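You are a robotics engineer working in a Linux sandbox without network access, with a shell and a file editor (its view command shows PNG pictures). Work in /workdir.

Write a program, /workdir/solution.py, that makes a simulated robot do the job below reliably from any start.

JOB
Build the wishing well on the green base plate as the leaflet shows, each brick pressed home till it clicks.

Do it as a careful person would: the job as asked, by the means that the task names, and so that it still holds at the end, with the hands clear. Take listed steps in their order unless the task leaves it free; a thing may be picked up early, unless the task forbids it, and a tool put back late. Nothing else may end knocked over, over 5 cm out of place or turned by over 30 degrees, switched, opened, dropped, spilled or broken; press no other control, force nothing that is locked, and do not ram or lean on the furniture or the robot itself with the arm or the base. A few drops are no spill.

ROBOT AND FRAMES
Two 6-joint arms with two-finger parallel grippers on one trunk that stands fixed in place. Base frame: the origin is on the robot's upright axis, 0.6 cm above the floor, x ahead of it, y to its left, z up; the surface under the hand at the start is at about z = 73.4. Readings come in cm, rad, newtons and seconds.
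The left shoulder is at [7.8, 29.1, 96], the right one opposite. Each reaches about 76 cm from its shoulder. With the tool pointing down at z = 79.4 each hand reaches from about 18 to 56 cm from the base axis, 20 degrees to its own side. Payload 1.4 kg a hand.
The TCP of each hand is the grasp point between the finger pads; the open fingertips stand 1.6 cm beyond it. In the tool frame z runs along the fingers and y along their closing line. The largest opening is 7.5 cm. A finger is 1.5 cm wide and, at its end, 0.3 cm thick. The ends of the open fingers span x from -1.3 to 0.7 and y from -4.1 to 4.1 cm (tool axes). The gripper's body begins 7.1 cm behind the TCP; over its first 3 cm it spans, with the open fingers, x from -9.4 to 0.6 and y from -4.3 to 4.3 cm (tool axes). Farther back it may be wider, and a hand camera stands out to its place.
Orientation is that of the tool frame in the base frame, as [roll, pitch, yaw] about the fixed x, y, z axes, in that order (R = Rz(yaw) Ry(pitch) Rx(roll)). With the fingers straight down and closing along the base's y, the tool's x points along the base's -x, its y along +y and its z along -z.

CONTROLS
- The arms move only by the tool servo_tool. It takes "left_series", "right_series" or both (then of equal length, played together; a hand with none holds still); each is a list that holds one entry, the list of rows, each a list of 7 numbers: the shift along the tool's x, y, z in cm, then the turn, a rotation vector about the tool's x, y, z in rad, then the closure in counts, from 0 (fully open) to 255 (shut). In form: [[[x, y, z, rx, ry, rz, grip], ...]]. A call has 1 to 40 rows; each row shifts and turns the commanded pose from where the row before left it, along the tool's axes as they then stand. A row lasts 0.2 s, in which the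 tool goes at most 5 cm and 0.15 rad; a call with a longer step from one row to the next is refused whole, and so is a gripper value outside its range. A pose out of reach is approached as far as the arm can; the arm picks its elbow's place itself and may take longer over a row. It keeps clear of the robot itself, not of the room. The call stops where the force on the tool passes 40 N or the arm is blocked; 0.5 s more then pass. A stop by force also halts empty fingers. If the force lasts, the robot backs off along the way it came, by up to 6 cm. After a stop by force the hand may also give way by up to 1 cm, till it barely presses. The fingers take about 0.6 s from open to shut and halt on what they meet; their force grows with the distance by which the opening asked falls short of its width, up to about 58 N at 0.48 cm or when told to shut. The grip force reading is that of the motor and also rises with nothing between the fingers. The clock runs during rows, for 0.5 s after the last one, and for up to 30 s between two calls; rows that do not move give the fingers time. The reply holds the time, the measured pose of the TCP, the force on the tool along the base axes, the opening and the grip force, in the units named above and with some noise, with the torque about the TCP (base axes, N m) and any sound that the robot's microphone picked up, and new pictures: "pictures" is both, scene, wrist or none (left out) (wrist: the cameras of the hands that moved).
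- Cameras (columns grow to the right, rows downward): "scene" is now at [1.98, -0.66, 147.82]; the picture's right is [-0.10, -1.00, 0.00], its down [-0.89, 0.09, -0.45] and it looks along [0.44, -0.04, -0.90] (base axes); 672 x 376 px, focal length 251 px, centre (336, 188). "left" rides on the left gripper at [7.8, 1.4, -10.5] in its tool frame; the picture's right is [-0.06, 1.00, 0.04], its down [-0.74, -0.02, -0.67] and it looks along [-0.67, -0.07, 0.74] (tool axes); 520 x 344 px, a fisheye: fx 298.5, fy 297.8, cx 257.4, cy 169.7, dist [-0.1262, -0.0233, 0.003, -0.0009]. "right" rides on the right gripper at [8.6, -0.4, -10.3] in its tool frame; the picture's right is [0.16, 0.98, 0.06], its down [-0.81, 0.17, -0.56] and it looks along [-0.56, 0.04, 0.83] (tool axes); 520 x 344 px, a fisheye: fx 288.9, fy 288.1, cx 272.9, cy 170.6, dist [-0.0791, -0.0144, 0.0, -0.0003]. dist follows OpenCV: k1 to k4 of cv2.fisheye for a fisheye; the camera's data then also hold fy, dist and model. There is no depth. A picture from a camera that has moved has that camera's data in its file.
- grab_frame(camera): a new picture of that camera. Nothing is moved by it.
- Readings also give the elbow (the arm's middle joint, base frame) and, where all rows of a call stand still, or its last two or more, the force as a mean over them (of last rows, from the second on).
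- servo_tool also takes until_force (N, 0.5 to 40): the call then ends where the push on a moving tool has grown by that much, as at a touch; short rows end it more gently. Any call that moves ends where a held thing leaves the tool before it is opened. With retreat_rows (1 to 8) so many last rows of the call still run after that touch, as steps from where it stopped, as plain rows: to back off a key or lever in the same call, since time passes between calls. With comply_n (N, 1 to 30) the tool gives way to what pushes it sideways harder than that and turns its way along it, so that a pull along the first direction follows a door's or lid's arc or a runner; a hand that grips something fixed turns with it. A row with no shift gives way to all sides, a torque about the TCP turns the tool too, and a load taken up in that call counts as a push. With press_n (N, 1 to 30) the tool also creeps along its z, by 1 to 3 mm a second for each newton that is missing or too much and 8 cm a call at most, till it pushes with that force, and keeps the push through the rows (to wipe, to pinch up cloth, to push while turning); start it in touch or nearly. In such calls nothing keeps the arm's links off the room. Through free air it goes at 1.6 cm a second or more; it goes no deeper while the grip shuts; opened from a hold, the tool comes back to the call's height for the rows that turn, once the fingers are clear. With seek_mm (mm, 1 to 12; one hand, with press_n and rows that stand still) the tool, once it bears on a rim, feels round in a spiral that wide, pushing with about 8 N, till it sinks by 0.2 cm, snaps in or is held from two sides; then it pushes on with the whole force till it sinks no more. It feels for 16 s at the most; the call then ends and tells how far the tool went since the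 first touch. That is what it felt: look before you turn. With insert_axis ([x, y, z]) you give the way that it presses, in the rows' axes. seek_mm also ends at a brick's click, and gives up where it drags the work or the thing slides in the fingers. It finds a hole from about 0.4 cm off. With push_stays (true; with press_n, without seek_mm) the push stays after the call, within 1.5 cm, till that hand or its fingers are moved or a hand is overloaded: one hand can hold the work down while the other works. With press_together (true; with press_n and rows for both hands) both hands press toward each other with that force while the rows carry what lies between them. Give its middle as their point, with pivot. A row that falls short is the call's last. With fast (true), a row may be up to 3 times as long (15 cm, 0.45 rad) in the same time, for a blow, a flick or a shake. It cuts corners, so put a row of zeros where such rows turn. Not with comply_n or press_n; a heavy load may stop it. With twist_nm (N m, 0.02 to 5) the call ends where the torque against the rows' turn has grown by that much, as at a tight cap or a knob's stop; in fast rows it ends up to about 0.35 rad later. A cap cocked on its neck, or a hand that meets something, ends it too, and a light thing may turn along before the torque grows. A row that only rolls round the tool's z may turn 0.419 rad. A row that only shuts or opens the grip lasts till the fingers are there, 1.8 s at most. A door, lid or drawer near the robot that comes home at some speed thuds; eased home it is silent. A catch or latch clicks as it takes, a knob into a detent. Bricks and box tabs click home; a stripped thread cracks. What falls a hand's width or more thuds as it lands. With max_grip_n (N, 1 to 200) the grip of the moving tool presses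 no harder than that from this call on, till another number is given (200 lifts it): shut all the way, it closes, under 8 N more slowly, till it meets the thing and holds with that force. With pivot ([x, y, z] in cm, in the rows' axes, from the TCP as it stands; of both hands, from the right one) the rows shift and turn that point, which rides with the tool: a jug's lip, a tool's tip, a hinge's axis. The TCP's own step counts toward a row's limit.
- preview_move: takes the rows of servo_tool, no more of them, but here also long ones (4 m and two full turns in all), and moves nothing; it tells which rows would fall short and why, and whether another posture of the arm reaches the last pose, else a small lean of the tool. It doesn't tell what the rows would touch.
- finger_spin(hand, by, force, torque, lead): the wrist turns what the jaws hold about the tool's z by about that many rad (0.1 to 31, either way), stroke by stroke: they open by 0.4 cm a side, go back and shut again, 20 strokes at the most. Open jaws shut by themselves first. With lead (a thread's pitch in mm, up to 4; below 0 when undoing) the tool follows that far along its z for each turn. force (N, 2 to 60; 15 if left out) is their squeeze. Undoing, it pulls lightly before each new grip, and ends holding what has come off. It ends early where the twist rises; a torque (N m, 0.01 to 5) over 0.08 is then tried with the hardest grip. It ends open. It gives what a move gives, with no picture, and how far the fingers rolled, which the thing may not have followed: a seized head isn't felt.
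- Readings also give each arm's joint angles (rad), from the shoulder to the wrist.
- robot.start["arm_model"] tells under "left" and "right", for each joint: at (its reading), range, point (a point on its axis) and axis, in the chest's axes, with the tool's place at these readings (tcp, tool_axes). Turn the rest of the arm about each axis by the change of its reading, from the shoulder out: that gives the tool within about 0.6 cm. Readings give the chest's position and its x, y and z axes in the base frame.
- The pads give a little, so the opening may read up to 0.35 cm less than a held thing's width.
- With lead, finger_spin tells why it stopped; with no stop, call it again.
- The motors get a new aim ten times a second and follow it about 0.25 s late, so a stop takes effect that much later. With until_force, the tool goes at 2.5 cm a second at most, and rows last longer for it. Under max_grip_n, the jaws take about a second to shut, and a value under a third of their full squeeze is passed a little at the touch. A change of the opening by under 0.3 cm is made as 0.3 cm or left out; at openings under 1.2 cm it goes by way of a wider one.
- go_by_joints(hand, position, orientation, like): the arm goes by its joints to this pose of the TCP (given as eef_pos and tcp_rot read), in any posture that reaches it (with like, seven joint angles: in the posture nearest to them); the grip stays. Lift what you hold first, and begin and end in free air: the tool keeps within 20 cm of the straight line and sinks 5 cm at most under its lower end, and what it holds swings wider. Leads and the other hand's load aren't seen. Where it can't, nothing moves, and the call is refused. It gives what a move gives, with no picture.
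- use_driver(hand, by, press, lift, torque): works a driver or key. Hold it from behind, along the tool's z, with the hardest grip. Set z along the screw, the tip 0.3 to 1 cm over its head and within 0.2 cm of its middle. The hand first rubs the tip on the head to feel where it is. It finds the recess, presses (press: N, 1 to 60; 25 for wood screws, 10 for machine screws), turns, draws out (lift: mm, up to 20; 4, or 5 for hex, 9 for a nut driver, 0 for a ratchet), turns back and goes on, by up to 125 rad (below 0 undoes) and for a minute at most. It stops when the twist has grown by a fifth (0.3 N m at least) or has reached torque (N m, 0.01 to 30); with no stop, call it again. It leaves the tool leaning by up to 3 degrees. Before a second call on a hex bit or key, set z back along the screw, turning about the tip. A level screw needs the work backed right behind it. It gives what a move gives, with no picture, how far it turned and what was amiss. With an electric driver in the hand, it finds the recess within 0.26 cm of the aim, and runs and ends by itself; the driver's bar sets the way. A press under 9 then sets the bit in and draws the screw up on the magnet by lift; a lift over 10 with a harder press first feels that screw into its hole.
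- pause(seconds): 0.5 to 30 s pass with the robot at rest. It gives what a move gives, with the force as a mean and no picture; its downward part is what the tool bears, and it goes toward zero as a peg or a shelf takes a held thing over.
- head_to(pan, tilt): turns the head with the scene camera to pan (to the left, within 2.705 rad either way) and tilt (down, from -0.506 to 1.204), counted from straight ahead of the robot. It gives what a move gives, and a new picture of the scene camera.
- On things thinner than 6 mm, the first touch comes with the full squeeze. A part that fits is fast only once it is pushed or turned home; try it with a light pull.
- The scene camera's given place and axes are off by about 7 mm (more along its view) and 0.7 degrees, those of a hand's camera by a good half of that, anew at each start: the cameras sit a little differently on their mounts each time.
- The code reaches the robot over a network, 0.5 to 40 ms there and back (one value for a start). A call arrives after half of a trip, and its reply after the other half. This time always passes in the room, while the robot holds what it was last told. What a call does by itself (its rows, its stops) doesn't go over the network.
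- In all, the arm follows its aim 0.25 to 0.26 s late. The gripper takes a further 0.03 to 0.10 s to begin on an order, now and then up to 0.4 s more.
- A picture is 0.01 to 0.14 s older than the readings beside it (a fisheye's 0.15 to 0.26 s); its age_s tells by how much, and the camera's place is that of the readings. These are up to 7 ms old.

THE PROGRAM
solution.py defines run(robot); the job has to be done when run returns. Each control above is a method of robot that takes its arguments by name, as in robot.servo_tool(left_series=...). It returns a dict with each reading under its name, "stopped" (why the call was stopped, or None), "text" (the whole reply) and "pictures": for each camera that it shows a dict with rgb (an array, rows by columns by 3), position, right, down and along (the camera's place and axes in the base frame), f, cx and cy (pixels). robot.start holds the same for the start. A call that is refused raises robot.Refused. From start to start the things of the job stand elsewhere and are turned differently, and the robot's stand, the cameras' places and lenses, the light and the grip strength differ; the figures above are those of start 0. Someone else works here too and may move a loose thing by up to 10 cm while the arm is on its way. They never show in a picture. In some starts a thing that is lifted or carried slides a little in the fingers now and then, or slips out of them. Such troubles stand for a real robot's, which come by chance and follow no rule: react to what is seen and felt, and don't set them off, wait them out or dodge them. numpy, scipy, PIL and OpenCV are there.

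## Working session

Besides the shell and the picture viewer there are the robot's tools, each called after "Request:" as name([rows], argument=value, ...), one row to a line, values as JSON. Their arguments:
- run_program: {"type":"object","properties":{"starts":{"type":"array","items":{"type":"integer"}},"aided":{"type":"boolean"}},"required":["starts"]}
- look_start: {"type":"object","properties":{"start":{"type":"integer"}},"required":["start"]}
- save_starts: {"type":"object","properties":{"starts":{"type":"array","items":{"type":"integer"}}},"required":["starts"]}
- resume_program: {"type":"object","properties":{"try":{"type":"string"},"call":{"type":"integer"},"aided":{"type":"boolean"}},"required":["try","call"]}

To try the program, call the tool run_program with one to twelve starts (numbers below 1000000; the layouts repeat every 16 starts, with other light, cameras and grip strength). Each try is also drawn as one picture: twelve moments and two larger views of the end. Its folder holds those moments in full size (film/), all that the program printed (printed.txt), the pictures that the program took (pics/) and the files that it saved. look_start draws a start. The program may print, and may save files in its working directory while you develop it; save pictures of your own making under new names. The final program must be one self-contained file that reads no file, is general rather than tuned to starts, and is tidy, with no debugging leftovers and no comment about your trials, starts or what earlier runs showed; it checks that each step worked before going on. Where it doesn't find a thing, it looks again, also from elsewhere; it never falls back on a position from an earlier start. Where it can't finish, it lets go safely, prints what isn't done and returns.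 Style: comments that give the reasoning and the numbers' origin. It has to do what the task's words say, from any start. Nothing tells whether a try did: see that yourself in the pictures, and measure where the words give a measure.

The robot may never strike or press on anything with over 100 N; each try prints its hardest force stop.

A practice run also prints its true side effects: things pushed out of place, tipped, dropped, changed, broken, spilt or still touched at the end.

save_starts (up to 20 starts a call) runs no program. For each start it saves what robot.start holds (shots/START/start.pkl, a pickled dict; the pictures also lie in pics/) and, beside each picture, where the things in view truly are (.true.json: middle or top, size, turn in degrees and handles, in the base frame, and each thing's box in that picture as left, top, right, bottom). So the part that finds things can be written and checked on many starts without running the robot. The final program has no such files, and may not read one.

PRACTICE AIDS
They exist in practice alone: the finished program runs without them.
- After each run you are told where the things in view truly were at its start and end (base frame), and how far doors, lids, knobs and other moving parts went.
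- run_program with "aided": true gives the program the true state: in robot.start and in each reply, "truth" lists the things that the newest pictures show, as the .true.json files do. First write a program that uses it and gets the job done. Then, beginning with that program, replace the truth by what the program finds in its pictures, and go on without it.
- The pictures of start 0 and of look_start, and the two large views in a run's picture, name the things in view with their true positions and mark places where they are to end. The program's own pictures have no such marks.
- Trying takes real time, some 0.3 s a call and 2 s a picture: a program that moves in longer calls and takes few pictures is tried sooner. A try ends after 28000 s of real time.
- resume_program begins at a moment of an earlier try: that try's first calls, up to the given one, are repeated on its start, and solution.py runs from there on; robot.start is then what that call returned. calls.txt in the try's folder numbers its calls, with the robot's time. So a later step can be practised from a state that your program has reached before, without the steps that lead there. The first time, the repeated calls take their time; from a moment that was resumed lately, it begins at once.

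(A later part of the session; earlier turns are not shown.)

```bash
cd /workdir && sed -n 480,1000p final.py
```

```text
            self.images[step] = cv2.GaussianBlur(image, (0, 0), 0.5 if step == 1 else 0.95)
        return self.images[step]

    def window(self, parts, step, margin):
        pixels = np.concatenate([outline(self.lens, solid, T) for solid, T, _ in parts]) / step
        size = np.array(self.lens.size) // step
        return (np.clip(pixels.min(0) - margin, 0, size).astype(int),
                np.clip(pixels.max(0) + margin, 0, size).astype(int))

    def compare(self, parts, T, others, step):
        """How well the parts at pose T explain the picture, and the way to a better pose.

        Gloss and shadows leave no colour to rely on, so in each small patch every face gets
        the colour (with a gradient) that fits best. What is left over tells how the edges
        should move. Returns the gain over a blank patch, summed, and the normal equations
        for a step of T in its own axes."""
        low, high = self.window(moved(T, parts), step, 3)
        cells = (np.array(self.lens.size) // step - 2 * RIM) // PATCH
        low = np.clip((low - RIM) // PATCH, 0, cells) * PATCH
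        high = np.clip(-(-(high - RIM) // PATCH), 0, cells) * PATCH + 2 * RIM
        if (high - low <= 2 * RIM).any():
            return 0.0, np.zeros((6, 6)), np.zeros(6)
        drawn = Drawing(self.lens, step, (*low, *high), moved(T, parts) + others)
        region = np.s_[low[1]:high[1], low[0]:high[0]]
        ours = (drawn.part >= 0) & (drawn.part < len(parts))
        side = PATCH + 2 * RIM

        def tiles(array):
            windows = np.lib.stride_tricks.sliding_window_view(array, (side, side), (0, 1))
            return windows[::PATCH, ::PATCH]

        core = np.s_[..., RIM:-RIM, RIM:-RIM]
        used = tiles(ours)[core].sum((2, 3)) > 8
        count = int(used.sum())
        if count == 0:
            return 0.0, np.zeros((6, 6)), np.zeros(6)

        # Each face in a patch gives three terms: a colour and its change in two directions.
        label = tiles(drawn.label)[used]
        patch = np.arange(count)[:, None, None]
        total = int(label.max()) + 1
        area = np.bincount((patch * total + label).ravel(), minlength=count * total)
        area = area.reshape(count, total)
        rank = np.minimum(np.argsort(np.argsort(-area, 1), 1), 9)[patch, label]
        ramp = np.float32(np.mgrid[:side, :side] / side - 0.5)
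        shade = tiles(drawn.shade)[used]
        shade = np.where(np.isnan(shade), ramp, shade)
        faces = int(rank.max()) + 1
        sharp = np.zeros((count, 3, faces, side, side), np.float32)
        rows, cols = np.ogrid[:side, :side]
        for term, value in enumerate((1, shade[:, 0], shade[:, 1])):
            sharp[patch, term, rank, rows, cols] = value

        def blurred(array, down=SMOOTH, across=SMOOTH):
            half = (array.reshape(-1, array.shape[-1]) @ across.T)
            return (down @ half.reshape(-1, array.shape[-2], PATCH)).reshape(count, -1, PATCH ** 2)

        terms = blurred(sharp)
        seen = tiles(self.image(step)[region])[used][core].reshape(count, 3, -1)
        seen = seen - seen.mean(2, keepdims=True)
        ridge = np.diag(np.repeat(np.float32([0.02, 0.3, 0.3]), faces))
        colours = np.linalg.solve(terms @ terms.swapaxes(1, 2) + ridge,
                                  terms @ seen.swapaxes(1, 2)).swapaxes(1, 2)
        rest = seen - colours @ terms
        spread = (rest ** 2).mean(2) + GRAIN ** 2
        blank = ramp[core].reshape(2, -1) - ramp[core].mean()
        blank_rest = seen - seen @ blank.T @ blank / (blank[0] ** 2).sum()
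        gain = np.log(((blank_rest ** 2).mean(2) + GRAIN ** 2) / spread).sum()
        gain -= 0.1 * ((area > 3).sum() - count)  # what any further face gains by chance

        # An edge moves with the nearer of its two sides.
        depth = np.where(ours, drawn.depth, np.float32(1))
        point = (drawn.rays * depth[..., None] - np.float32(T[:3, 3])) @ np.float32(T[:3, :3])
        slide = self.lens.table(step)[1][region] * (ours / depth)[..., None, None]
        slide = (slide.reshape(-1, 3) @ np.float32(T[:3, :3])).reshape(slide.shape)
        flow = np.concatenate([slide, np.cross(point[:, :, None], slide)], -1)
        flow_x, flow_y = flow[:, :, 0].copy(), flow[:, :, 1].copy()
        np.copyto(flow_x[:, :-1], flow[:, 1:, 0],
                  where=(drawn.depth[:, 1:] < drawn.depth[:, :-1])[..., None])
        np.copyto(flow_y[:-1], flow[1:, :, 1],
                  where=(drawn.depth[1:] < drawn.depth[:-1])[..., None])
        painted = (colours @ sharp.reshape(count, 3 * faces, -1)).reshape(count, 3, 1, side, side)
        change = -blurred(np.diff(painted, axis=4) * tiles(flow_x)[used][:, None, :, :, :-1],
                          across=SMOOTH_BETWEEN)
        change -= blurred(np.diff(painted, axis=3) * tiles(flow_y)[used][:, None, :, :-1],
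                          down=SMOOTH_BETWEEN)

        # Pixels and patches that stay unexplained (glints, foreign edges) count for less.
        weight = 1 / (1 + (rest ** 2 / spread[..., None]).sum(1, keepdims=True) / 12)
        both = np.concatenate([change, rest], 1)
        weighted = terms * weight
        both -= np.linalg.solve(weighted @ terms.swapaxes(1, 2) + ridge,
                                weighted @ both.swapaxes(1, 2)).swapaxes(1, 2) @ terms
        change, rest = both[:, :18].reshape(count, 3, 6, -1), both[:, 18:, :, None]
        # Some 25 neighbouring pixels share one error, for the blur.
        weighted = change * (weight[:, None] / (25 * spread[..., None, None]))
        return (float(gain), np.float64((weighted @ change.swapaxes(2, 3)).sum((0, 1))),
                np.float64((weighted @ rest).sum((0, 1))[:, 0]))

    def fit(self, parts, T, prior, others=(), steps=(2, 1), rounds=7):
        """Refines T. prior(T) gives what else is known, as errors in standard deviations.

        Returns the pose and its gain."""
        gain = 0.0
        size = max(np.abs(apply(local, solid.corners)).max() for solid, local, _ in parts)
        for step in steps:
            for _ in range(rounds):
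                gain, H, g = self.compare(parts, T, list(others), step)
                error = prior(T)
                J = np.array([(prior(T @ nudge(d * 1e-4)) - error) / 1e-4 for d in np.eye(6)])
                move = np.linalg.solve(H + J @ J.T + 1e-3 * np.eye(6), g - J @ error)
                T = T @ nudge(move)
                if norm(move[:3]) + size * norm(move[3:]) < 0.012 * step ** 2:
                    break
        return T, gain

    def fit_outline(self, parts, T, mask, prior, others):
        """Pulls the parts' free outline onto the edge of a mask, also from far off."""
        distance = edge_distance(mask)
        for reach in (12, 4, 1.5):  # pixels; points farther from the edge hardly count
            points = self.outline_points(parts, T, others)
            if len(points) < 12:
                break

            def errors(move):
                gap = self.sample(distance, apply(T @ nudge(move), points)) / reach
                soft = np.sign(gap) * np.sqrt(np.log1p(gap ** 2) * 60 / len(points))
                return np.r_[soft, prior(T @ nudge(move))]

            # The solver scales its trial steps by the start value, so that must not be zero.
            T = T @ nudge(least_squares(lambda x: errors(x - 1), np.ones(6), diff_step=1e-3,
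                                        x_scale=[1, 1, 1, 0.1, 0.1, 0.1], method="lm",
                                        max_nfev=100, xtol=1e-3).x - 1)
        return T

    def outline_share(self, parts, T, mask, others):
        """The share of the parts' free outline that lies on the edge of a mask."""
        gaps = self.sample(edge_distance(mask), apply(T, self.outline_points(parts, T, others)))
        return (np.sum(np.abs(gaps) < 3) + 5) / (len(gaps) + 10)  # a few points tell little

    def outline_points(self, parts, T, others):
        """Points of the parts that border on the background, in the parts' own frame."""
        low, high = self.window(moved(T, parts), 2, 3)
        if (high - low < 4).any():
            return np.zeros((0, 3))
        drawn = Drawing(self.lens, 2, (*low, *high), moved(T, parts) + list(others))
        edge = ((drawn.part >= 0) & ndimage.binary_dilation(drawn.part < 0)
                & ~ndimage.binary_dilation(drawn.part >= len(parts), iterations=3))
        return apply(inv(T), drawn.rays[edge] * drawn.depth[edge, None])

    def edges(self, step):
        """The picture's edges; all from about 5 grey levels a pixel on count alike."""
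        if step not in self.fields:
            field = edge_field(self.image(step) if step > 1 else
                               cv2.GaussianBlur(self.image(1), (0, 0), 0.8))
            free = cv2.resize(self.free * self.focus, field.shape[1::-1],
                              interpolation=cv2.INTER_AREA)
            self.fields[step] = field * (free / (np.linalg.norm(field, axis=-1) + 20))[..., None]
        return self.fields[step]

    def search(self, parts, T, reach, others=()):
        """Slides the edges of the parts at T over the picture, by up to reach (cm).

        Returns the best match (1 with all edges in place) and the pose that has it."""
        distance, parts = norm(T[:3, 3]), moved(T, parts)
        step = 1 if distance > 24 and reach < 3 and len(parts) == 1 else 2
        low, high = self.window(parts, step, 3)
        if (high - low < 8).any():
            return 0.0, T
        drawn = Drawing(self.lens, step, (*low, *high), parts + list(others))
        hidden, face = drawn.part >= len(parts), (drawn.label - 1) % FACES
        if np.count_nonzero(drawn.label[~hidden]) < 30:
            return 0.0, T
        # A stud's rim looks like the top, and its bore is all dark.
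        label = drawn.label - 9 * (face == 9) - (face == 11)
        masks = np.float32(label[..., None] == np.unique(label))
        lines = edge_field(cv2.GaussianBlur(masks, (0, 0), 0.9))
        lines[cv2.dilate(np.uint8(hidden), np.ones((7, 7))) > 0] = 0
        length = np.linalg.norm(lines, axis=-1, keepdims=True) + 1e-9
        template = lines - length * lines.sum((0, 1)) / length.sum()  # blind to parallel lines
        template /= (template * lines / length).sum() + 1e-6
        r = int(reach / distance * self.lens.focal[0] / step) + 1
        field = cv2.copyMakeBorder(self.edges(step), r, r, r, r, cv2.BORDER_CONSTANT)
        match = cv2.matchTemplate(field[low[1]:high[1] + 2 * r, low[0]:high[0] + 2 * r],
                                  template, cv2.TM_CCORR)
        row, col = np.unravel_index(match.argmax(), match.shape)
        middle = (low + high) / 2 * step
        before, after = self.lens.rays([middle, middle + np.array([col - r, row - r]) * step])
        return float(match[row, col]), pose(rot(np.cross(before, after))) @ T


def near_to(T, spread, R=np.eye(3)):
    """A prior: the pose is T, give or take spread (six numbers, in the axes in which T has R)."""
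    return lambda other: (offset(T, other).reshape(2, 3) @ R.T).ravel() / spread


# --------------------------------------------------------------------------------------
# The arms' geometry (from arm_model)
# --------------------------------------------------------------------------------------

# A posture is six angles: the base's turn, the upper arm's lean, the elbow's bend, and the
# wrist's pitch, sideways lean and roll.
UPPER_ARM, FOREARM, SHOULDER_OUT, WRIST_LINK = 26.4, 25.224, 2.0, 7.4
WRIST_TO_TCP = np.array([4.4, 0.0, 16.63])
# The elbow is kept from stretching out, where it might fold to its other side.
LOWEST = np.array([-2.5, -1.5, 0.24, -1.28, -1.5, -2.05])
HIGHEST = np.array([2.5, 2.0, 2.8, 1.77, 1.5, 2.05])


def arm_base(side):
    return np.array([6.0, 30.0 * side, 96.0])


def arm_points(side, q):
    """Shoulder, elbow, forearm's end and wrist in the base frame."""
    leans = np.cumsum(q[1:4])
    lengths = np.array([UPPER_ARM, FOREARM, WRIST_LINK])
    out = SHOULDER_OUT + np.r_[0, np.cumsum(lengths * np.sin(leans))]
    up = np.r_[0, np.cumsum(lengths * np.cos(leans))]
    return arm_base(side) + np.c_[out * np.cos(q[0]), out * np.sin(q[0]), up]


def tool_pose(side, q):
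    R = rot_z(q[0]) @ rot_y(q[1] + q[2] + q[3] - np.pi) @ rot_x(q[4]) @ rot_z(q[5]) @ DOWN
    return pose(R, arm_points(side, q)[3] + R @ WRIST_TO_TCP)


def posture(side, T):
    """The inverse of tool_pose. Out of reach, the elbow's bend is 0."""
    wrist = T[:3, 3] - T[:3, :3] @ WRIST_TO_TCP - arm_base(side)
    turn = np.arctan2(wrist[1], wrist[0])
    M = rot_z(-turn) @ T[:3, :3] @ DOWN
    pitch = np.arctan2(M[0, 2], M[2, 2])
    out = np.hypot(wrist[0], wrist[1]) - SHOULDER_OUT + WRIST_LINK * np.sin(pitch)
    up = wrist[2] + WRIST_LINK * np.cos(pitch)
    stretch = (out ** 2 + up ** 2 - UPPER_ARM ** 2 - FOREARM ** 2) / (2 * UPPER_ARM * FOREARM)
    bend = np.arccos(min(1, max(-1, stretch)))
    lean = np.arctan2(out, up) - np.arctan2(FOREARM * np.sin(bend),
                                            UPPER_ARM + FOREARM * np.cos(bend))
    return np.array([turn, lean, bend, pitch + np.pi - lean - bend,
                     -np.arcsin(M[1, 2]), np.arctan2(M[1, 0], M[1, 1])])


def leeway(q):
    """How far the posture is from the nearest end of a joint's range."""
    return min((q - LOWEST).min(), (HIGHEST - q).min())


def jacobian(side, q):
    """The TCP's shift and turn (base axes) for each joint's turn."""
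    T = tool_pose(side, q)
    steps = np.array([offset(T, tool_pose(side, q + d * 1e-4)) / 1e-4 for d in np.eye(6)]).T
    return np.r_[T[:3, :3] @ steps[:3], T[:3, :3] @ steps[3:]]


# --------------------------------------------------------------------------------------
# The lie of the table: the base plate and the tray
# --------------------------------------------------------------------------------------

CELL = 0.25  # of the table's map, in cm; about one pixel of the scene camera
AHEAD, ACROSS = np.mgrid[-34:30:CELL, -60:60:CELL]  # the map's cells
TRAY_SIZE = (26, 75)  # roughly, as measured in pictures
TRAY_FLOOR, TRAY_RIM = 0.5, 0.8  # the floor over the table, and the rim over the floor


def green_mask(view):
    red, green, blue = cv2.split(np.float32(cv2.GaussianBlur(view.rgb, (0, 0), 0.8)))
    mask = np.uint8((green - red > 10 + 0.1 * green) & (green > blue))
    return ndimage.binary_fill_holes(cv2.morphologyEx(mask, cv2.MORPH_CLOSE, np.ones((5, 5))))


def table_map(view, frame, image):
    """An image of the view as from straight above, on the cells round the frame."""
    cells = np.stack([AHEAD, ACROSS, np.full_like(AHEAD, 0.5)], -1)
    pixels = view.lens.project(apply(inv(view.camera) @ frame, cells))
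    return cv2.remap(image, np.float32(pixels), None, cv2.INTER_LINEAR)


def green_square(view, frame):
    """How well (0 to 1) the base plate's border, which is never built on, stands out, and the
    pose, level with the frame, at which it does so best."""
    # What is hidden or outside the picture counts as nothing: it may or may not be green.
    green = table_map(view, frame, np.float32((green_mask(view) - 0.3) * view.free))
    cells = np.mgrid[-48:49, -48:49] * CELL
    found = []
    for angle in np.arange(-45, 45, 5) * DEG:
        away = np.abs(np.tensordot(rot_z(-angle)[:2, :2], cells, 1)).max(0) - BASE.half[0]
        inside, round_it = np.abs(away + PITCH / 2) < PITCH / 2, np.abs(away - 1) < 1
        match = cv2.filter2D(green, -1, inside / inside.sum() - round_it / round_it.sum())
        peak = np.unravel_index(match.argmax(), match.shape)
        found.append((match[peak], frame @ pose(rot_z(angle), (AHEAD[peak], ACROSS[peak], 0))))
    return best(found)


def creases(image, axis):
    """Sharp lines across an axis of the map; soft shadows give none."""
    order = (2, 0, 0) if axis == 0 else (0, 2, 0)
    return np.linalg.norm(ndimage.gaussian_filter(np.float32(image), (1.3, 1.3, 0), order), axis=2)


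def line_pair(profile, places, apart):
    """The two peaks of a profile, one to each side of the base plate, about that far apart."""
    rise = (profile - ndimage.percentile_filter(profile, 30, 41)).clip(0)
    rise = np.sqrt(ndimage.gaussian_filter1d(rise, 1.5))
    fits = np.abs((places - places[:, None]) / apart - 1) < 0.08
    pairs = np.outer(rise * (places < -5), rise * (places > 5)) * fits
    return places[list(np.unravel_index(pairs.argmax(), pairs.shape))]


class Tray:
    """The shallow tray round the base plate. The leaflet's stand rises just behind it."""

    def __init__(self, view, plate):
        middle, ahead = np.abs(ACROSS[0]) < 28, AHEAD[:, 0]

        def profile(angle):
            image = table_map(view, pose(rot_z(angle), plate[:3, 3]), view.rgb)
            return np.percentile(creases(image[:, middle], 0), 35, axis=1)

        angle, behind = 0.0, np.abs(ahead - 14) < 8
        for step, count in ((1.5, 14), (0.3, 3)):  # the far rim is sharpest at the right angle
            angle = max(angle + np.arange(-count, count + 1) * step * DEG,
                        key=lambda angle: (profile(angle)[behind] ** 2).sum())
        frame, lines = pose(rot_z(angle), plate[:3, 3]), profile(angle)
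        near, far = line_pair(lines, ahead, TRAY_SIZE[0])
        inside = table_map(view, frame, view.rgb)[(ahead > near + 1) & (ahead < far - 1)]
        right, left = line_pair(np.percentile(creases(inside, 1), 25, axis=0), ACROSS[0],
                                TRAY_SIZE[1])
        self.frame = frame @ shift((near + far) / 2, (right + left) / 2, 0)
        self.half = np.array([far - near, left - right]) / 2
        # The strip of table in front of the tray ends at the next sharp line.
        before = (ahead < near - 3) & (ahead > near - 13)
        self.strip = near - ahead[before & (lines > 0.5 * lines[before].max())].max()

    def inset(self, point):
        """How far a point lies within the rim."""
        return (self.half - np.abs(apply(inv(self.frame), point)[:2])).min()

    def from_edge(self, points):
        """How far points lie behind the table's near edge."""
        return apply(inv(self.frame), points)[..., 0].min() + self.half[0] + self.strip

    def ground(self, point):
        """The height of what lies under a point: the tray's floor or the table."""
        return self.frame[2, 3] - TRAY_FLOOR * (self.inset(point) < 0)


# --------------------------------------------------------------------------------------
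# Moving an arm
# --------------------------------------------------------------------------------------

# Each joint acts as a spring toward its aim (N cm per rad, from the force readings under
# load), and its friction stops it about this short of the aim (rad).
STIFFNESS = np.array([8000, 8000, 8000, 1000, 1000, 1000])
FRICTION = np.array([0.0027, 0.0062, 0.0032, 0.0023, 0.003, 0.003])
WIDEST = 7.5  # the fingers' opening


class Trouble(Exception):
    """A step has not worked out. It may be tried again after a new look."""


def tool_tip(T):
    return apply(T, [0, 0, TIP_Z])


def bearing(arm, point):
    x, y, _ = point - arm_base(arm.side)
    return np.arctan2(y, x)


class Arm:
    """One arm. Its poses are true ones, as far as the joints' bias is known."""

    def __init__(self, robot, name, side):
        self.robot, self.name, self.side = robot, name, side
        self.bias = np.zeros(6)  # the true angles less the read ones
        self.sag = np.zeros(6)  # how far the joints rest from their aim, friction apart
        self.gap = WIDEST  # the opening that the next move asks for
        self.load = None  # the brick in the fingers, with its pose in the tool's frame
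        self.sounds = []
        self.read(robot.start)
        self.aim, self.adrift = self.stated, False
        picture = robot.start["pictures"][name]
        self.lens = Lens(picture)
        self.stated_mount = self.mount = inv(self.stated) @ camera_pose(picture)

    def read(self, reply):
        turn = Rotation.from_euler("xyz", reply[self.name + "_tcp_rot"])
        self.stated = pose(turn.as_matrix(), reply[self.name + "_eef_pos"])
        self.q = posture(self.side, self.stated)
        self.opening = reply[self.name + "_opening"]
        self.support = reply[self.name + "_contact_force"][2]
        self.sounds += re.findall("click|pop", str(reply.get("heard")))

    @property
    def pose(self):
        return tool_pose(self.side, self.q + self.bias)

    def angles(self, T):
        """What the joints read with the tool truly at T."""
        return posture(self.side, T) - self.bias

    def leeway(self, T):
        q = posture(self.side, T)
        return min(leeway(q), leeway(q - self.bias))

    def play(self, postures=(), pace=2.0, still=0, pictures="none"):
        """Moves the aim through these joint angles at that pace (cm a row), then waits."""
        closure, rows, aims = int(round(255 * (1 - self.gap / WIDEST))), [], [self.aim]
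        for q in postures:
            start = posture(self.side, aims[-1])
            end = np.clip(q + self.sag, LOWEST - 0.03, HIGHEST + 0.03)
            step = offset(aims[-1], tool_pose(self.side, end))
            count = int(max(norm(step[:3]) / pace, norm(step[3:]) / 0.12)) + 1
            aims += [tool_pose(self.side, q) for q in np.linspace(start, end, count + 1)[1:]]
        aims += [aims[-1]] * still
        for before, after in zip(aims, aims[1:]):
            rows.append([*map(float, offset(before, after)), closure])
        for first in range(0, len(rows), 40):
            part = rows[first:first + 40]
            reply = self.robot.servo_tool(**{self.name + "_series": [part]}, pictures=pictures)
            self.read(reply)
            self.aim = aims[first + len(part)]
            fell_short = re.search("out of reach|would meet", reply["text"])
            if reply["stopped"] or fell_short:
                self.aim = self.stated
                self.adrift = "now the measured" not in reply["text"]
                raise Trouble(f"the {self.name} arm stopped ({reply['stopped'] or fell_short[0]})")
        return reply

    def regain_aim(self):
        """Rows count from the last aim, which a broken-off call leaves unknown: this sets it."""
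        if self.adrift:
            self.aim = raised(self.stated, 0.5)
            angles = Rotation.from_matrix(self.aim[:3, :3]).as_euler("xyz")
            with suppress(self.robot.Refused):
                self.read(self.robot.go_by_joints(hand=self.name, position=self.aim[:3, 3].tolist(),
                                                  orientation=angles.tolist()))
                self.adrift = False

    def learn_sag(self, before):
        """After a move through free air: what friction does not explain of the lag is sag."""
        lag = posture(self.side, self.aim) - self.q - self.sag
        friction = np.where(np.abs(self.q - before) > 0.003, np.sign(self.q - before) * FRICTION,
                            np.clip(lag, -FRICTION, FRICTION))
        self.sag = self.sag + 0.3 * np.clip(lag - friction, -0.015, 0.015)

    def move(self, *path, pace=2.0):
        """Goes straight from pose to pose, and ends in free air."""
        postures, before = [], self.q
        start = tool_pose(self.side, posture(self.side, self.aim) - self.sag + self.bias)
        for A, B in zip((start,) + path, path):
            step = offset(A, B)
            shares = np.linspace(0, 1, int(norm(step[:3]) / pace * 1.1) + 2)[1:]
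            postures += [self.angles(A @ nudge(step * share)) for share in shares]
        self.play(postures, pace)
        self.learn_sag(([before] + postures)[-2])

    def settle(self, T, free=True):
        """Makes a short, exact move: each joint aims beyond its goal by what friction takes."""
        before, goal = self.q, self.angles(T)
        self.play([goal + np.clip(3 * (goal - before), -FRICTION, FRICTION)], pace=0.9)
        if free:
            self.learn_sag(before)

    def sink(self, T):
        """Lowers the tool to T in steps that press with a few newtons at the most.

        Returns whether something bore it on the way. Friction alone can hold the arm back or
        show as a force, so it takes both signs together."""
        step = 0.7
        for _ in range(14):
            before = self.pose[2, 3] - T[2, 3]
            self.settle(raised(T, max(before - step, 0.7 - step)), free=False)
            left = self.pose[2, 3] - T[2, 3]
            if left < 0.2:
                break
            if before - left < max(min(step, before) - 0.3, 0.1):
                if self.support > 2.4 or step - (before - left) > 1.3:
                    return True
                step += 0.3
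        return False

    def push(self, force, point, q=None, pace=0.6, still=0):
        """Winds the joints' springs up from the angles q, so that the point pushes with just
        that force. Aiming straight beyond it would also push sideways, on so soft a wrist."""
        wrench = np.r_[force, np.cross(point - self.pose[:3, 3], force)]
        torques = jacobian(self.side, self.q + self.bias).T @ wrench
        self.play([(self.q if q is None else q) + torques / STIFFNESS], pace, still)

    def grip(self, gap):
        self.gap = gap
        self.play(still=1)

    def look(self):
        """A picture with the arm at rest."""
        picture = self.play(still=1, pictures="wrist")["pictures"][self.name]
        hand = moved(inv(self.mount), finger_parts(self.opening) + [(PALM, np.eye(4), "palm")])
        return View(picture, self.lens, self.pose @ self.mount, hand)

    def find_mount(self, view):
        """Finds where the camera truly sits from the dark fingers in its picture."""
        bright = cv2.GaussianBlur(view.rgb, (0, 0), 1).max(2)
        rows, cols = np.array(bright.shape) // 5
        dark = bright < cv2.threshold(bright[rows:-rows, cols:-cols], 0, 1, cv2.THRESH_OTSU)[0]
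        fingers, tool = finger_parts(self.opening), inv(self.stated_mount)

        def prior(T):
            return offset(self.stated_mount, inv(T)) / [0.5, 0.5, 0.7, 0.005, 0.005, 0.005]

        palm = [(PALM, tool, "palm")]
        tool = view.fit_outline(fingers, tool, dark & ~green_mask(view), prior, palm)
        return inv(view.fit(fingers, tool, prior, palm)[0])


# --------------------------------------------------------------------------------------
# Finding loose bricks in a hand's picture
# --------------------------------------------------------------------------------------

SHAPES = [[TILE], [LONG], [BEAM], [SLOPE], [PURPLE, GREY], [YELLOW, PINK, WHITE]]
```

```bash
cd /workdir && sed -n 1000,1490p final.py
```

```text
SHAPES = [[TILE], [LONG], [BEAM], [SLOPE], [PURPLE, GREY], [YELLOW, PINK, WHITE]]
# The range of each colour in the terms of colour_of, wide enough for glare and shadows.
COLOURS = {
    "blue": ((-9, 0.5), (-140, -90), (0.25, 9)),
    "purple": ((-9, 0.2), (-90, -38), (0.22, 9)),
    "pink": ((-1.9, 9), (-38, 35), (0.17, 9)),
    "yellow": ((-9, 9), (55, 105), (0.45, 9)),
    "brown": ((-9, 0.1), (-140, 110), (0, 0.9)),
    "grey": ((-2.2, 0.2), (-180, 180), (0, 0.26)),
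    "white": ((-1.4, 9), (-180, 180), (0, 0.26)),
}
# True bricks give 0.55 to 0.9, white ones less; chance patterns about 0.3 and seldom over 0.45.
GOOD_MATCH, CLEAR_MATCH = 0.4, 0.5
CLEAR_SCORE = 8  # a whole brick in plain view scores 12 to 50, a part of another one under 6


class Brick:
    """A loose brick, with how well its edges matched and how much of a picture it explained."""

    def __init__(self, kind, T, match=1.0, score=0.0):
        self.kind, self.pose, self.match, self.score = kind, T, match, score

    @property
    def middle(self):
        return apply(self.pose, [0, 0, self.kind.height / 2])

    @property
    def bottom(self):
        return apply(self.pose, self.kind.hull)[:, 2].min()

    @property
    def top(self):
        return apply(self.pose, self.kind.hull)[:, 2].max()

    def overlaps(self, other):
        """Whether the two would have to take up the same room."""
        first, second = (apply(b.pose, np.outer(np.linspace(-1, 1, 5), [np.ptp(b.kind.half), 0, 0])
                               + [0, 0, b.kind.height / 2]) for b in (self, other))
        return np.linalg.norm((first[:, None] - second)[..., :2], axis=-1).min() < 2.85


def busy_spots(view, tray):
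    """Places with edges of all directions close together, as studs and corners have them.

    The rim and the wood's grain run one way only, and so drop out."""
    field, frame = view.edges(1), raised(tray.frame, 1.0)
    flat = table_map(view, frame, np.dstack([field, np.linalg.norm(field, axis=-1)]))
    flat = cv2.GaussianBlur(flat, (0, 0), 1.3 / CELL)
    busy = flat[..., 2] - np.hypot(flat[..., 0], flat[..., 1])
    busy[busy < 0.85 * cv2.dilate(busy, np.ones((11, 11)))] = 0  # a peak's flanks
    while busy.max() > 0.13:
        peak = np.unravel_index(busy.argmax(), busy.shape)
        yield apply(frame, [AHEAD[peak], ACROSS[peak], 0.5])
        busy[np.hypot(AHEAD - AHEAD[peak], ACROSS - ACROSS[peak]) < 3] = 0


def resting(kind, R, point, ground):
    """The pose of a brick, turned by R, that rests on the ground with its middle over a point."""
    T = pose(R, point - R @ [0, 0, kind.height / 2])
    return raised(T, ground - Brick(kind, T).bottom)


def match_near(view, kind, T, reach):
    """Searches round T (base frame). Returns the match, and the pose shifted along the ground."""
    match, seen = view.search(alone(kind), inv(view.camera) @ T, reach)
    eye, before = view.camera[:3, 3], Brick(kind, T).middle
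    ray = Brick(kind, view.camera @ seen).middle - eye
    return match, shift(*eye + ray * (before - eye)[2] / min(ray[2], -1) - before) @ T


def colour_of(view, shape, T):
    """Brightness against the surroundings, hue (degrees) and chroma of a shape at T.

    Glare only ever whitens, so the darker and the more colourful pixels are the ones to go by."""
    parts = moved(T, alone(shape))
    low, high = view.window(parts, 1, 12)
    region = np.s_[low[1]:high[1], low[0]:high[0]]
    body = np.uint8(Drawing(view.lens, 1, (*low, *high), parts).label > 0)
    inside = cv2.erode(body, np.ones((3, 3))) * view.free[region] > 0
    around = (1 - cv2.dilate(body, np.ones((7, 7)))) * view.free[region] > 0
    if min(inside.sum(), around.sum()) < 50:
        return np.full(3, np.nan)
    tone, ground = (np.log(view.balanced[region][zone] + 12) @ OPPONENT.T
                    for zone in (inside, around))
    ground[ground[:, 1] < -0.3, 0] += 1.5  # the green plate is so much darker than the tray
    strength = tone[:, 1:] @ np.median(tone[:, 1:], axis=0)
    red, yellow = tone[strength >= np.percentile(strength, 60), 1:].mean(0)
    return (np.percentile(tone[:, 0], 35) - np.percentile(ground[:, 0], 70),
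            np.arctan2(yellow, red) / DEG, np.hypot(red, yellow))


def kind_by_colour(view, kinds, T):
    """Which of these kinds of one shape has the colour that is seen at T (camera's frame)."""
    if view.shows(kinds[0], T) > 0.75:
        colour = colour_of(view, kinds[0], T)
        for kind in kinds:
            low, high = np.transpose(COLOURS[kind.colour])
            if (low <= colour).all() and (colour <= high).all():
                return kind
    return None


def focused(view, kind):
    """The view, narrowed to the pixels that have about the colour of this kind."""
    _, red, yellow = cv2.split(np.log(cv2.GaussianBlur(view.balanced, (0, 0), 1) + 12) @ OPPONENT.T)
    _, hue, chroma = COLOURS[kind.colour]
    mask = cv2.inRange(np.dstack([np.arctan2(yellow, red) / DEG, np.hypot(red, yellow)]),
                       (hue[0], chroma[0] / 2), (hue[1], chroma[1]))
    return view.narrowed(focus=np.float32(cv2.dilate(cv2.erode(mask, None), np.ones((9, 9))) > 0))


def lacks_studs(view, T):
    """Whether two studs of a 2x2 brick at T fail to show their bores, as on a slope from above."""
    ring, shown = np.array([BORE_R * rot_z(turn * np.pi / 6)[0] for turn in range(13)]), []
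    for x, y in product((-PITCH / 2, PITCH / 2), repeat=2):
        points = apply(T, ring + (x, y, PURPLE.top))
        along = np.diff(view.lens.project(points) @ [1, 1j])
        edges = view.sample(view.edges(1) @ [1, 1j], (points[1:] + points[:-1]) / 2)
        shown.append(-np.mean(edges * along.conj() / along).real)
    return norm(T[:3, 3]) < 24 and sorted(shown)[1] < 0.35 * max(shown)  # too fine from afar


def brick_at(view, kinds, point, ground, rest=np.eye(3), lean=0.01):
    """The brick of this shape that lies about the point, if there is one.

    rest is the turn that lays it on the face to be tried, and lean how far it may be off that."""
    shape = kinds[0]
    reach, step = (4.5, 9 * DEG) if shape.half[0] > 2 else (2.2, 22.5 * DEG)
    period = shape.period if abs(rest[2, 2]) > 0.9 else 2 * np.pi
    turns = [rot_z(yaw) @ rest for yaw in np.arange(step / 2, period, step)]
    for reach, needed in ((reach, 0.2), (1.7, 0.27)):  # the second time, in the right perspective
        match, placed = best(match_near(view, shape, resting(shape, R, point, ground), reach)
                             for R in turns)
        point, T = Brick(shape, placed).middle, inv(view.camera) @ placed
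        if match < needed or not kind_by_colour(view, kinds, T):
            return None
    prior = near_to(T, [1, 1, 0.5, lean, lean, 0.2], placed[:3, :3])
    T, gain = view.fit(alone(shape), T, prior, view.hand)
    match, kind = view.search(alone(shape), T, 0)[0], kind_by_colour(view, kinds, T)
    height = Brick(shape, view.camera @ T).bottom - ground  # its size tells this to about 0.5 cm
    if match < GOOD_MATCH or not kind or abs(height) > 1.4:
        return None
    if kind is PURPLE and rest[2, 2] > 0.9 and lacks_studs(view, T):
        return None
    score = (1 - lean) * gain * match ** 2 / (1 + height ** 2 / 4)
    return Brick(kind, view.camera @ T, match, score)


def strays_at(view, kind, point, ground):
    """The ways in which a brick that has fallen or been knocked may be lying about the point.

    The view has to be focused on its colour."""
    about = point + np.array(list(product((-2, 0, 2), (-2, 0, 2), [0])))
    if not view.sample(view.focus, apply(inv(view.camera), about)).any():
        return []
    rests = [np.eye(3), rot_x(90 * DEG)]
    if kind is SLOPE:  # its other side, its back and its slanting face
        rests += [rot_x(-90 * DEG), rot_y(-90 * DEG), rot_y(138 * DEG)]
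    else:
        rests += [rot_x(np.pi)] + [rests[1] @ rot_z(45 * DEG)] * (kind.form == "round")
    found = [brick_at(view, [kind], point, ground, rest, 0.15) for rest in rests]
    return [brick for brick in found + [brick_at(view, [kind], point, ground)]
            if brick and brick.match > CLEAR_MATCH and brick.score > CLEAR_SCORE]


def winners(rivals):
    """Of the bricks that are seen in one place, the one that explains most stays."""
    found = []
    for brick in sorted(rivals, key=lambda brick: -brick.score):
        if not any(brick.overlaps(other) for other in found):
            found.append(brick)
    return found


# --------------------------------------------------------------------------------------
# Room for the hand, and the choice of a grasp
# --------------------------------------------------------------------------------------

class Obstacles:
    """Boxes (pose of the middle, half sizes, whether it is a cylinder) to keep clear of."""

    def __init__(self, boxes):
        self.inverse = np.array([inv(T)[:3] for T, _, _ in boxes])
        self.half = np.array([half for _, half, _ in boxes], float)[:, :, None]
        self.round = np.array([is_round for _, _, is_round in boxes])

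    def gaps(self, T, balls):
        """For each box, its distance from the nearest of some balls (x, y, z, radius) at T."""
        local = self.inverse[:, :, :3] @ apply(T, balls[:, :3]).T + self.inverse[:, :, 3:]
        local[self.round, 0] = np.hypot(local[self.round, 0], local[self.round, 1])
        local[self.round, 1] = 0
        beyond = np.abs(local) - self.half
        distance = np.linalg.norm(beyond.clip(0), axis=1) + beyond.max(1).clip(max=0)
        return (distance - balls[:, 3]).min(1)

    def gap(self, T, balls):
        return self.gaps(T, balls).min()


def brick_boxes(kind, T):
    """A brick's body and the block of its studs."""
    is_round, (hx, hy), inset = kind.form == "round", kind.half, PITCH / 2 - STUD_R
    return [(T @ shift(0, 0, kind.height / 2), (hx, hy, kind.height / 2), is_round),
            (T @ shift(0, 0, kind.top / 2), (hx - inset, hy - inset, kind.top / 2), is_round)]


def brick_balls(kind, T=np.eye(4)):
    """Points all round a brick."""
    (hx, hy), count = kind.half, 7 if kind.half[0] > 2 else 3
    points = list(product(np.linspace(-hx, hx, count), (-hy, 0, hy), (0, kind.height)))
    return np.c_[apply(T, points), np.zeros(len(points))]


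# The robot's own cross beam, which carries the shoulders, and its wider lower part.
ROBOT_BOXES = [(shift(0, 0, 69), (14.7, 41, 20), False), (shift(0, 0, 63), (18.5, 41, 20), False)]


def tray_boxes(tray):
    """The tray's rim, and the leaflet, whose foot is 3 cm behind it and which leans back."""
    hx, hy = tray.half
    leaflet = tray.frame @ shift(hx + 3, 0, -TRAY_FLOOR) @ pose(rot_y(30 * DEG))
    return ([(tray.frame @ shift(way * hx, 0, 0), (0.35, hy, TRAY_RIM), False) for way in (-1, 1)]
            + [(tray.frame @ shift(0, way * hy, 0), (hx, 0.35, TRAY_RIM), False) for way in (-1, 1)]
            + [(leaflet @ shift(10, 0, 15), (10, hy, 15), False)])


def hand_balls(arm, opening, load=None):
    """The hand as points on the fingers' outer faces and on its load, and as balls (with a
    margin) for the gripper's body and the camera."""
    balls = [(x, y, -7.6, 1.95) for x in (-8.2, -5.6, -3, -0.4) for y in (-4.5, -1.5, 1.5, 4.5)]
    balls += [(*arm.mount[:3, 3], 3.2), (-4.4, 0, -12, 4.5)]
    for up in (0, 0.45, 0.9, 1.4, 2, 3, 4.2, 5.5):
        out = opening / 2 + max(thickness + growth * up for thickness, growth in FINGER_TAPERS)
        across = np.linspace(FINGER_BACK - FINGER_SLANT * up, FINGER_FRONT, 3)
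        balls += [(x, way * out, TIP_Z - up, 0) for x in across for way in (-1, 1)]
    return np.concatenate([balls, brick_balls(load.kind, load.pose)]) if load else np.array(balls)


# --------------------------------------------------------------------------------------
# The building site: what stands where, and the ways between
# --------------------------------------------------------------------------------------

TABLE_Z = 73.4  # the task's rough figure; the true height is found in the hands' pictures
BIAS_SPREAD = np.array([1.3, 1.6, 2.2, 2.7, 1.5, 2.2]) * DEG  # makes "2 to 6 degrees" in all


class Site:
    """Knows the arms, the base plate with what is built on it, and the loose bricks."""

    def __init__(self, robot):
        self.robot = robot
        self.arms = Arm(robot, "left", 1), Arm(robot, "right", -1)
        self.working = list(self.arms)  # the arms that are not parked
        self.plate = self.tray = None
        self.well = [(BASE, np.eye(4), 0)]  # as parts, in the base plate's frame
        self.stock = []
        self.astray = None  # the kind of a brick that may lie on any face, and on the plate too
        self.lost = False  # the base plate was not where it was expected
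        self.vouched = False  # its pose has been confirmed since the last brick went on

    def well_boxes(self):
        return [box for kind, T, _ in moved(self.plate, self.well) for box in brick_boxes(kind, T)]

    def obstacles(self, *without):
        boxes = ROBOT_BOXES + (tray_boxes(self.tray) + self.well_boxes() if self.tray else [])
        for brick in self.stock:
            if brick not in without:
                boxes += brick_boxes(brick.kind, brick.pose)
        return Obstacles(boxes)

    def fly(self, arm, goal):
        """Goes up, over all that is in the way, and straight down to the goal."""
        start, obstacles = arm.pose, self.obstacles()
        balls = hand_balls(arm, max(arm.gap, arm.opening), arm.load)
        ends = posture(arm.side, start), posture(arm.side, goal)
        count = int(max(norm((goal - start)[:2, 3]) / 2.2, np.abs(np.diff(ends, axis=0)).max() / 0.1))
        path = [tool_pose(arm.side, q) for q in np.linspace(*ends, count + 2)]
        heights = np.linspace(start[2, 3], goal[2, 3], len(path))
        if arm.load:  # a brick is carried no higher than need be
            heights[:] = heights.min()
        for i, T in enumerate(path):
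            while (heights[i] < TABLE_Z + 30
                   and obstacles.gap(raised(T, heights[i] - T[2, 3]), balls) < 1.6):
                heights[i] += 0.5
        heights = ndimage.maximum_filter1d(heights, 5)  # the lagging arm cuts corners
        path = [raised(T, height - T[2, 3]) for T, height in zip(path, heights)]
        arm.move(*path, goal, pace=3.2)

    def park(self, arm):
        """Takes the hand out to its side, clear of the table and of the scene camera's view."""
        outward = rot_z(1.3 * arm.side)
        self.fly(arm, pose(outward @ DOWN, arm_base(arm.side) + outward @ [22, 0, -1]))
        self.working.remove(arm)

    def travel(self, arm, goal):
        """Only one arm is over the table at a time, so the two cannot meet."""
        for other in self.working[:]:
            if other is not arm:
                self.park(other)
        self.working = [arm]
        self.fly(arm, goal)

    def gaze(self, arm, point, distance, yaw=None, tilt=0):
        """Takes a picture with the point that far off and above the fingers in the picture,
        or from the nearest such pose that the arm can take."""
        ahead = bearing(arm, point)
        roll = 0 if yaw is None else wrap(yaw - ahead)
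        obstacles, balls = self.obstacles(), hand_balls(arm, WIDEST, arm.load)
        choices = product(range(-20, 50, 5), (0, 4, 8, 13, 20), (1, 0.7, 0.4, 0), (0, -0.4, 0.4))
        for lean, further, share, aside in sorted(choices, key=lambda c: (
                abs(c[0] - tilt) / 15) ** 2 + (c[1] / 5) ** 2 + 5 * (1 - c[2]) + 2 * abs(c[3])):
            ray = arm.lens.rays(arm.lens.centre * (1 + aside, 0.55))
            T = (pose(rot_z(ahead + roll * share) @ rot_y(-lean * DEG) @ DOWN, point)
                 @ shift(*-apply(arm.mount, ray * (distance + further))))
            if (arm.leeway(T) > 0.1 and tool_tip(T)[2] > point[2] + 6
                    and obstacles.gap(T, balls) > 2):
                self.travel(arm, T)
                return arm.look()
        raise Trouble("there is no place to look from")

    def nearest_arm(self, point):
        return min(self.arms, key=lambda arm: norm(point - arm_base(arm.side)))

    def overlook(self):
        """Finds the base plate and the tray with the scene camera."""
        for arm in self.working[:]:
            self.park(arm)
        frame = shift(45, 0, TABLE_Z + TRAY_FLOOR) if self.plate is None else self.plate
        for pan, tilt in ((0, 1.05), (-0.5, 0.95), (0.5, 0.95)):
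            picture = self.robot.head_to(pan=pan, tilt=tilt)["pictures"]["scene"]
            view = View(picture, Lens(picture), camera_pose(picture))
            match, plate = green_square(view, frame)
            if match > 0.45:
                self.plate = plate
                return view
        raise Trouble("the green base plate is nowhere to be seen")

    def see_well(self, view, held=(), lean=0.015):
        """Measures the base plate's pose, with all that is built on it, in a hand's picture.

        Also returns how sure that is: about 1 if it is right, and seldom over 0.8 if not."""
        green, hiding = green_mask(view), view.hand + list(held)

        def fits(start):
            """Rows of studs also match when they are one off, and the green outline may be
            hardly in view. So each gives a first guess, and both have a say in the result."""
            guess = inv(view.camera) @ start
            prior = near_to(guess, [1, 1, 0.7, lean, lean, 0.1])
            by_outline = view.fit_outline(alone(BASE), guess, green, prior,
                                          hiding + moved(guess, self.well[1:]))
            for T in (by_outline, view.search(self.well, guess, 2, hiding)[1]):
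                T, gain = view.fit(self.well, T, prior, hiding, steps=(2,))
                sure = (view.search(self.well, T, 0, hiding)[0] + 0.4 * view.outline_share(
                    alone(BASE), T, green, hiding + moved(T, self.well[1:])))
                yield gain * sure, sure, T, prior

        found = list(fits(levelled(self.plate)))
        if best(found)[1] < 0.92:  # the plate is loose, and may have been moved
            square = green_square(view, levelled(self.plate))[1]
            found += [*fits(square), *fits(pose(self.plate[:3, :3], square[:3, 3]))]
        _, sure, T, prior = best(found)
        return view.camera @ view.fit(self.well, T, prior, hiding, steps=(1,))[0], sure

    def track(self, view, held):
        """Follows the loose base plate in a picture from close by."""
        plate, sure = self.see_well(view, held)
        jump = norm((plate - self.plate)[:2, 3])
        if sure < (0.9 if jump > 0.8 else 0.4 if self.vouched else 0.7 + 0.25 * jump):
            self.lost = True
            raise Trouble("the base plate is not where it was")
        self.plate, self.vouched = plate, True

    def relocate(self, arm):
        """Looks for the base plate from so far off that all of it is in view."""
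        held = moved(inv(arm.mount) @ arm.load.pose, alone(arm.load.kind)) if arm.load else ()
        sights = []
        for across, tilt in ((0, 0), (10, -15), (-10, 15)):
            view = self.gaze(arm, self.plate[:3, 3] + (0, across, 0), 33, tilt=tilt)
            sights.append(self.see_well(view, held)[::-1])
            if sights[-1][0] > 0.88:
                break
        sure, plate = best(sights)
        if sure > 0.65:
            self.plate, self.lost, self.vouched = levelled(plate), False, True

    def get_bearings(self):
        """Finds each joint's bias, and the base plate's pose, from pictures of the level plate.

        The postures differ widely, so that each joint shows in them."""
        scene = self.overlook()
        self.tray, sights = Tray(scene, self.plate), []
        for arm in sorted(self.arms, key=lambda arm: -norm(self.plate[:3, 3] - arm_base(arm.side))):
            arm.gap, mounts = 5.1, []
            for roll, tilt, distance in ((0, -15, 33), (1.2, 0, 22), (0, 30, 26), (-1.2, 0, 22)):
                middle = self.plate[:3, 3]
                view = self.gaze(arm, middle, distance, bearing(arm, middle) + roll, tilt)
                mounts.append(offset(arm.stated_mount, arm.find_mount(view)))
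                sights.append((arm, arm.q, inv(view.camera) @ self.see_well(view, lean=0.07)[0]))
            arm.mount = arm.stated_mount @ nudge(np.median(mounts, axis=0))
        eye = scene.camera[:3, 3]
        sight_line = (self.plate[:3, 3] - eye) / norm(self.plate[:3, 3] - eye)

        def errors(x):
            plate, bias = pose(rot_z(x[3]), x[:3]), dict(zip(self.arms, x[4:].reshape(2, 6)))
            misfits = [offset(plate, tool_pose(arm.side, q + bias[arm]) @ arm.mount @ seen)
                       / [0.12, 0.12, 0.15, 0.006, 0.006, 0.005] for arm, q, seen in sights]
            return np.r_[np.ravel(misfits), (x[4:].reshape(2, 6) / BIAS_SPREAD).ravel(),
                         np.cross(x[:3] - eye, sight_line) / 1.2]

        fit = least_squares(errors, np.r_[self.plate[:3, 3], yaw_of(self.plate), np.zeros(12)],
                            x_scale="jac", loss="soft_l1")
        fit = least_squares(errors, fit.x, x_scale="jac", loss="cauchy", f_scale=2)
        if np.sum(np.abs(fit.fun[:6 * len(sights)]).reshape(-1, 6).max(1) > 7) > 1:
            raise Trouble("the pictures of the base plate disagree")
        for arm, bias in zip(self.arms, fit.x[4:].reshape(2, 6)):
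            arm.bias = bias
        # The tray is measured anew, at the true height and with the plate as its landmark.
        seen_at = eye + sight_line * (fit.x[2] - eye[2]) / sight_line[2]
        scene.camera = shift(*fit.x[:3] - seen_at) @ scene.camera
        self.plate = pose(rot_z(fit.x[3]), fit.x[:3])
        self.tray = Tray(scene, self.plate)

    def on_plate(self, point):
        return np.abs(apply(inv(self.plate), point)[:2]).max() < 7

    def bricks_about(self, view, wanted):
        """The bricks that may be lying at the wanted places of the tray and the table."""
        view = view.narrowed(moved(inv(view.camera) @ self.plate, self.well[1:]))
        spots, found = list(busy_spots(view, self.tray)), []
        narrow = self.astray and focused(view, self.astray)
        spots += [brick.middle for brick in self.stock
                  if all(norm((brick.middle - spot)[:2]) > 1.5 for spot in spots)]
        for point in spots:
            if wanted(point) and not self.on_plate(point):
                ground = self.tray.ground(point)
                found += filter(None, (brick_at(view, kinds, point, ground) for kinds in SHAPES))
                found += strays_at(narrow, self.astray, point, ground) if narrow else []
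        # The table's edge is not known for sure, but beyond it lie the floor's patterns.
        return [brick for brick in found if brick.match > 0.55 or self.tray.from_edge(brick.middle) > -1]

    def strays_on_plate(self, view, wanted):
        """The same for the base plate. There a brick counts by what the well leaves unexplained."""
        obstacles = Obstacles(self.well_boxes())
        spots = [apply(T, [x, y, kind.top + 1]) for kind, T, _ in self.well
                 for x, y in product(*(np.arange(PITCH - h, h, 2 * PITCH) for h in kind.half))]
        spots = [spot for spot in spots if wanted(apply(self.plate, spot))
                 and obstacles.gap(self.plate, np.array([[*spot, 0]])) > -0.3]
        if not (self.astray and spots and view.shows(BASE, inv(view.camera) @ self.plate) > 0.4):
            return
        plate, sure = self.see_well(view)
        T = inv(view.camera) @ plate
        bare, narrow = view.compare(self.well, T, view.hand, 1)[0], focused(view, self.astray)
        for point in apply(plate, spots) if sure > 0.65 else ():
            for brick in strays_at(narrow, self.astray, point, point[2] - 1):
                parts = self.well + moved(inv(plate) @ brick.pose, alone(brick.kind))
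                score = (view.compare(parts, T, view.hand, 1)[0] - bare) * brick.match ** 2
                if score > max(0.25 * brick.score, CLEAR_SCORE):
                    yield Brick(brick.kind, brick.pose, brick.match, score)

    def scan(self, view, around=None):
        """Brings the list of loose bricks up to date with a picture, or its part round a point."""
        def wanted(point):
            ray = point - view.camera[:3, 3]
            return (norm(ray) < 40 and self.tray.inset(point) > -20
                    and apply(inv(self.tray.frame), point)[0] < self.tray.half[0] + 2
                    and (-ray[2] > 0.5 * norm(ray) if around is None else norm(point - around) < 9))

        found = winners([*self.bricks_about(view, wanted), *self.strays_on_plate(view, wanted)])
        for old in self.stock[:]:
            T = inv(view.camera) @ old.pose
            rivals = [new for new in found if new.overlaps(old)]
            plain = wanted(old.middle) and norm(T[:3, 3]) < 27 and view.shows(old.kind, T) > 0.9
            # The hand's shadow may spoil a known brick's colour, but it leaves its shape.
            gone = plain and (rivals or self.on_plate(old.middle)
                              or view.search(alone(old.kind), T, 1.5)[0] < GOOD_MATCH)
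            if gone or any(new.kind is old.kind or new.score > old.score for new in rivals):
                self.stock.remove(old)
            else:
                found = [new for new in found if new not in rivals]
        self.stock += found

    def sweep(self, points, distance, turn=0.0, enough=lambda: False):
        """Looks at points with the nearer hand, turned by that much against the tray."""
        for point in points:
            if enough():
                return
            arm = self.nearest_arm(point)
            arm.gap = WIDEST
            self.scan(self.gaze(arm, point, distance, yaw_of(self.tray.frame) + turn, -10))
```

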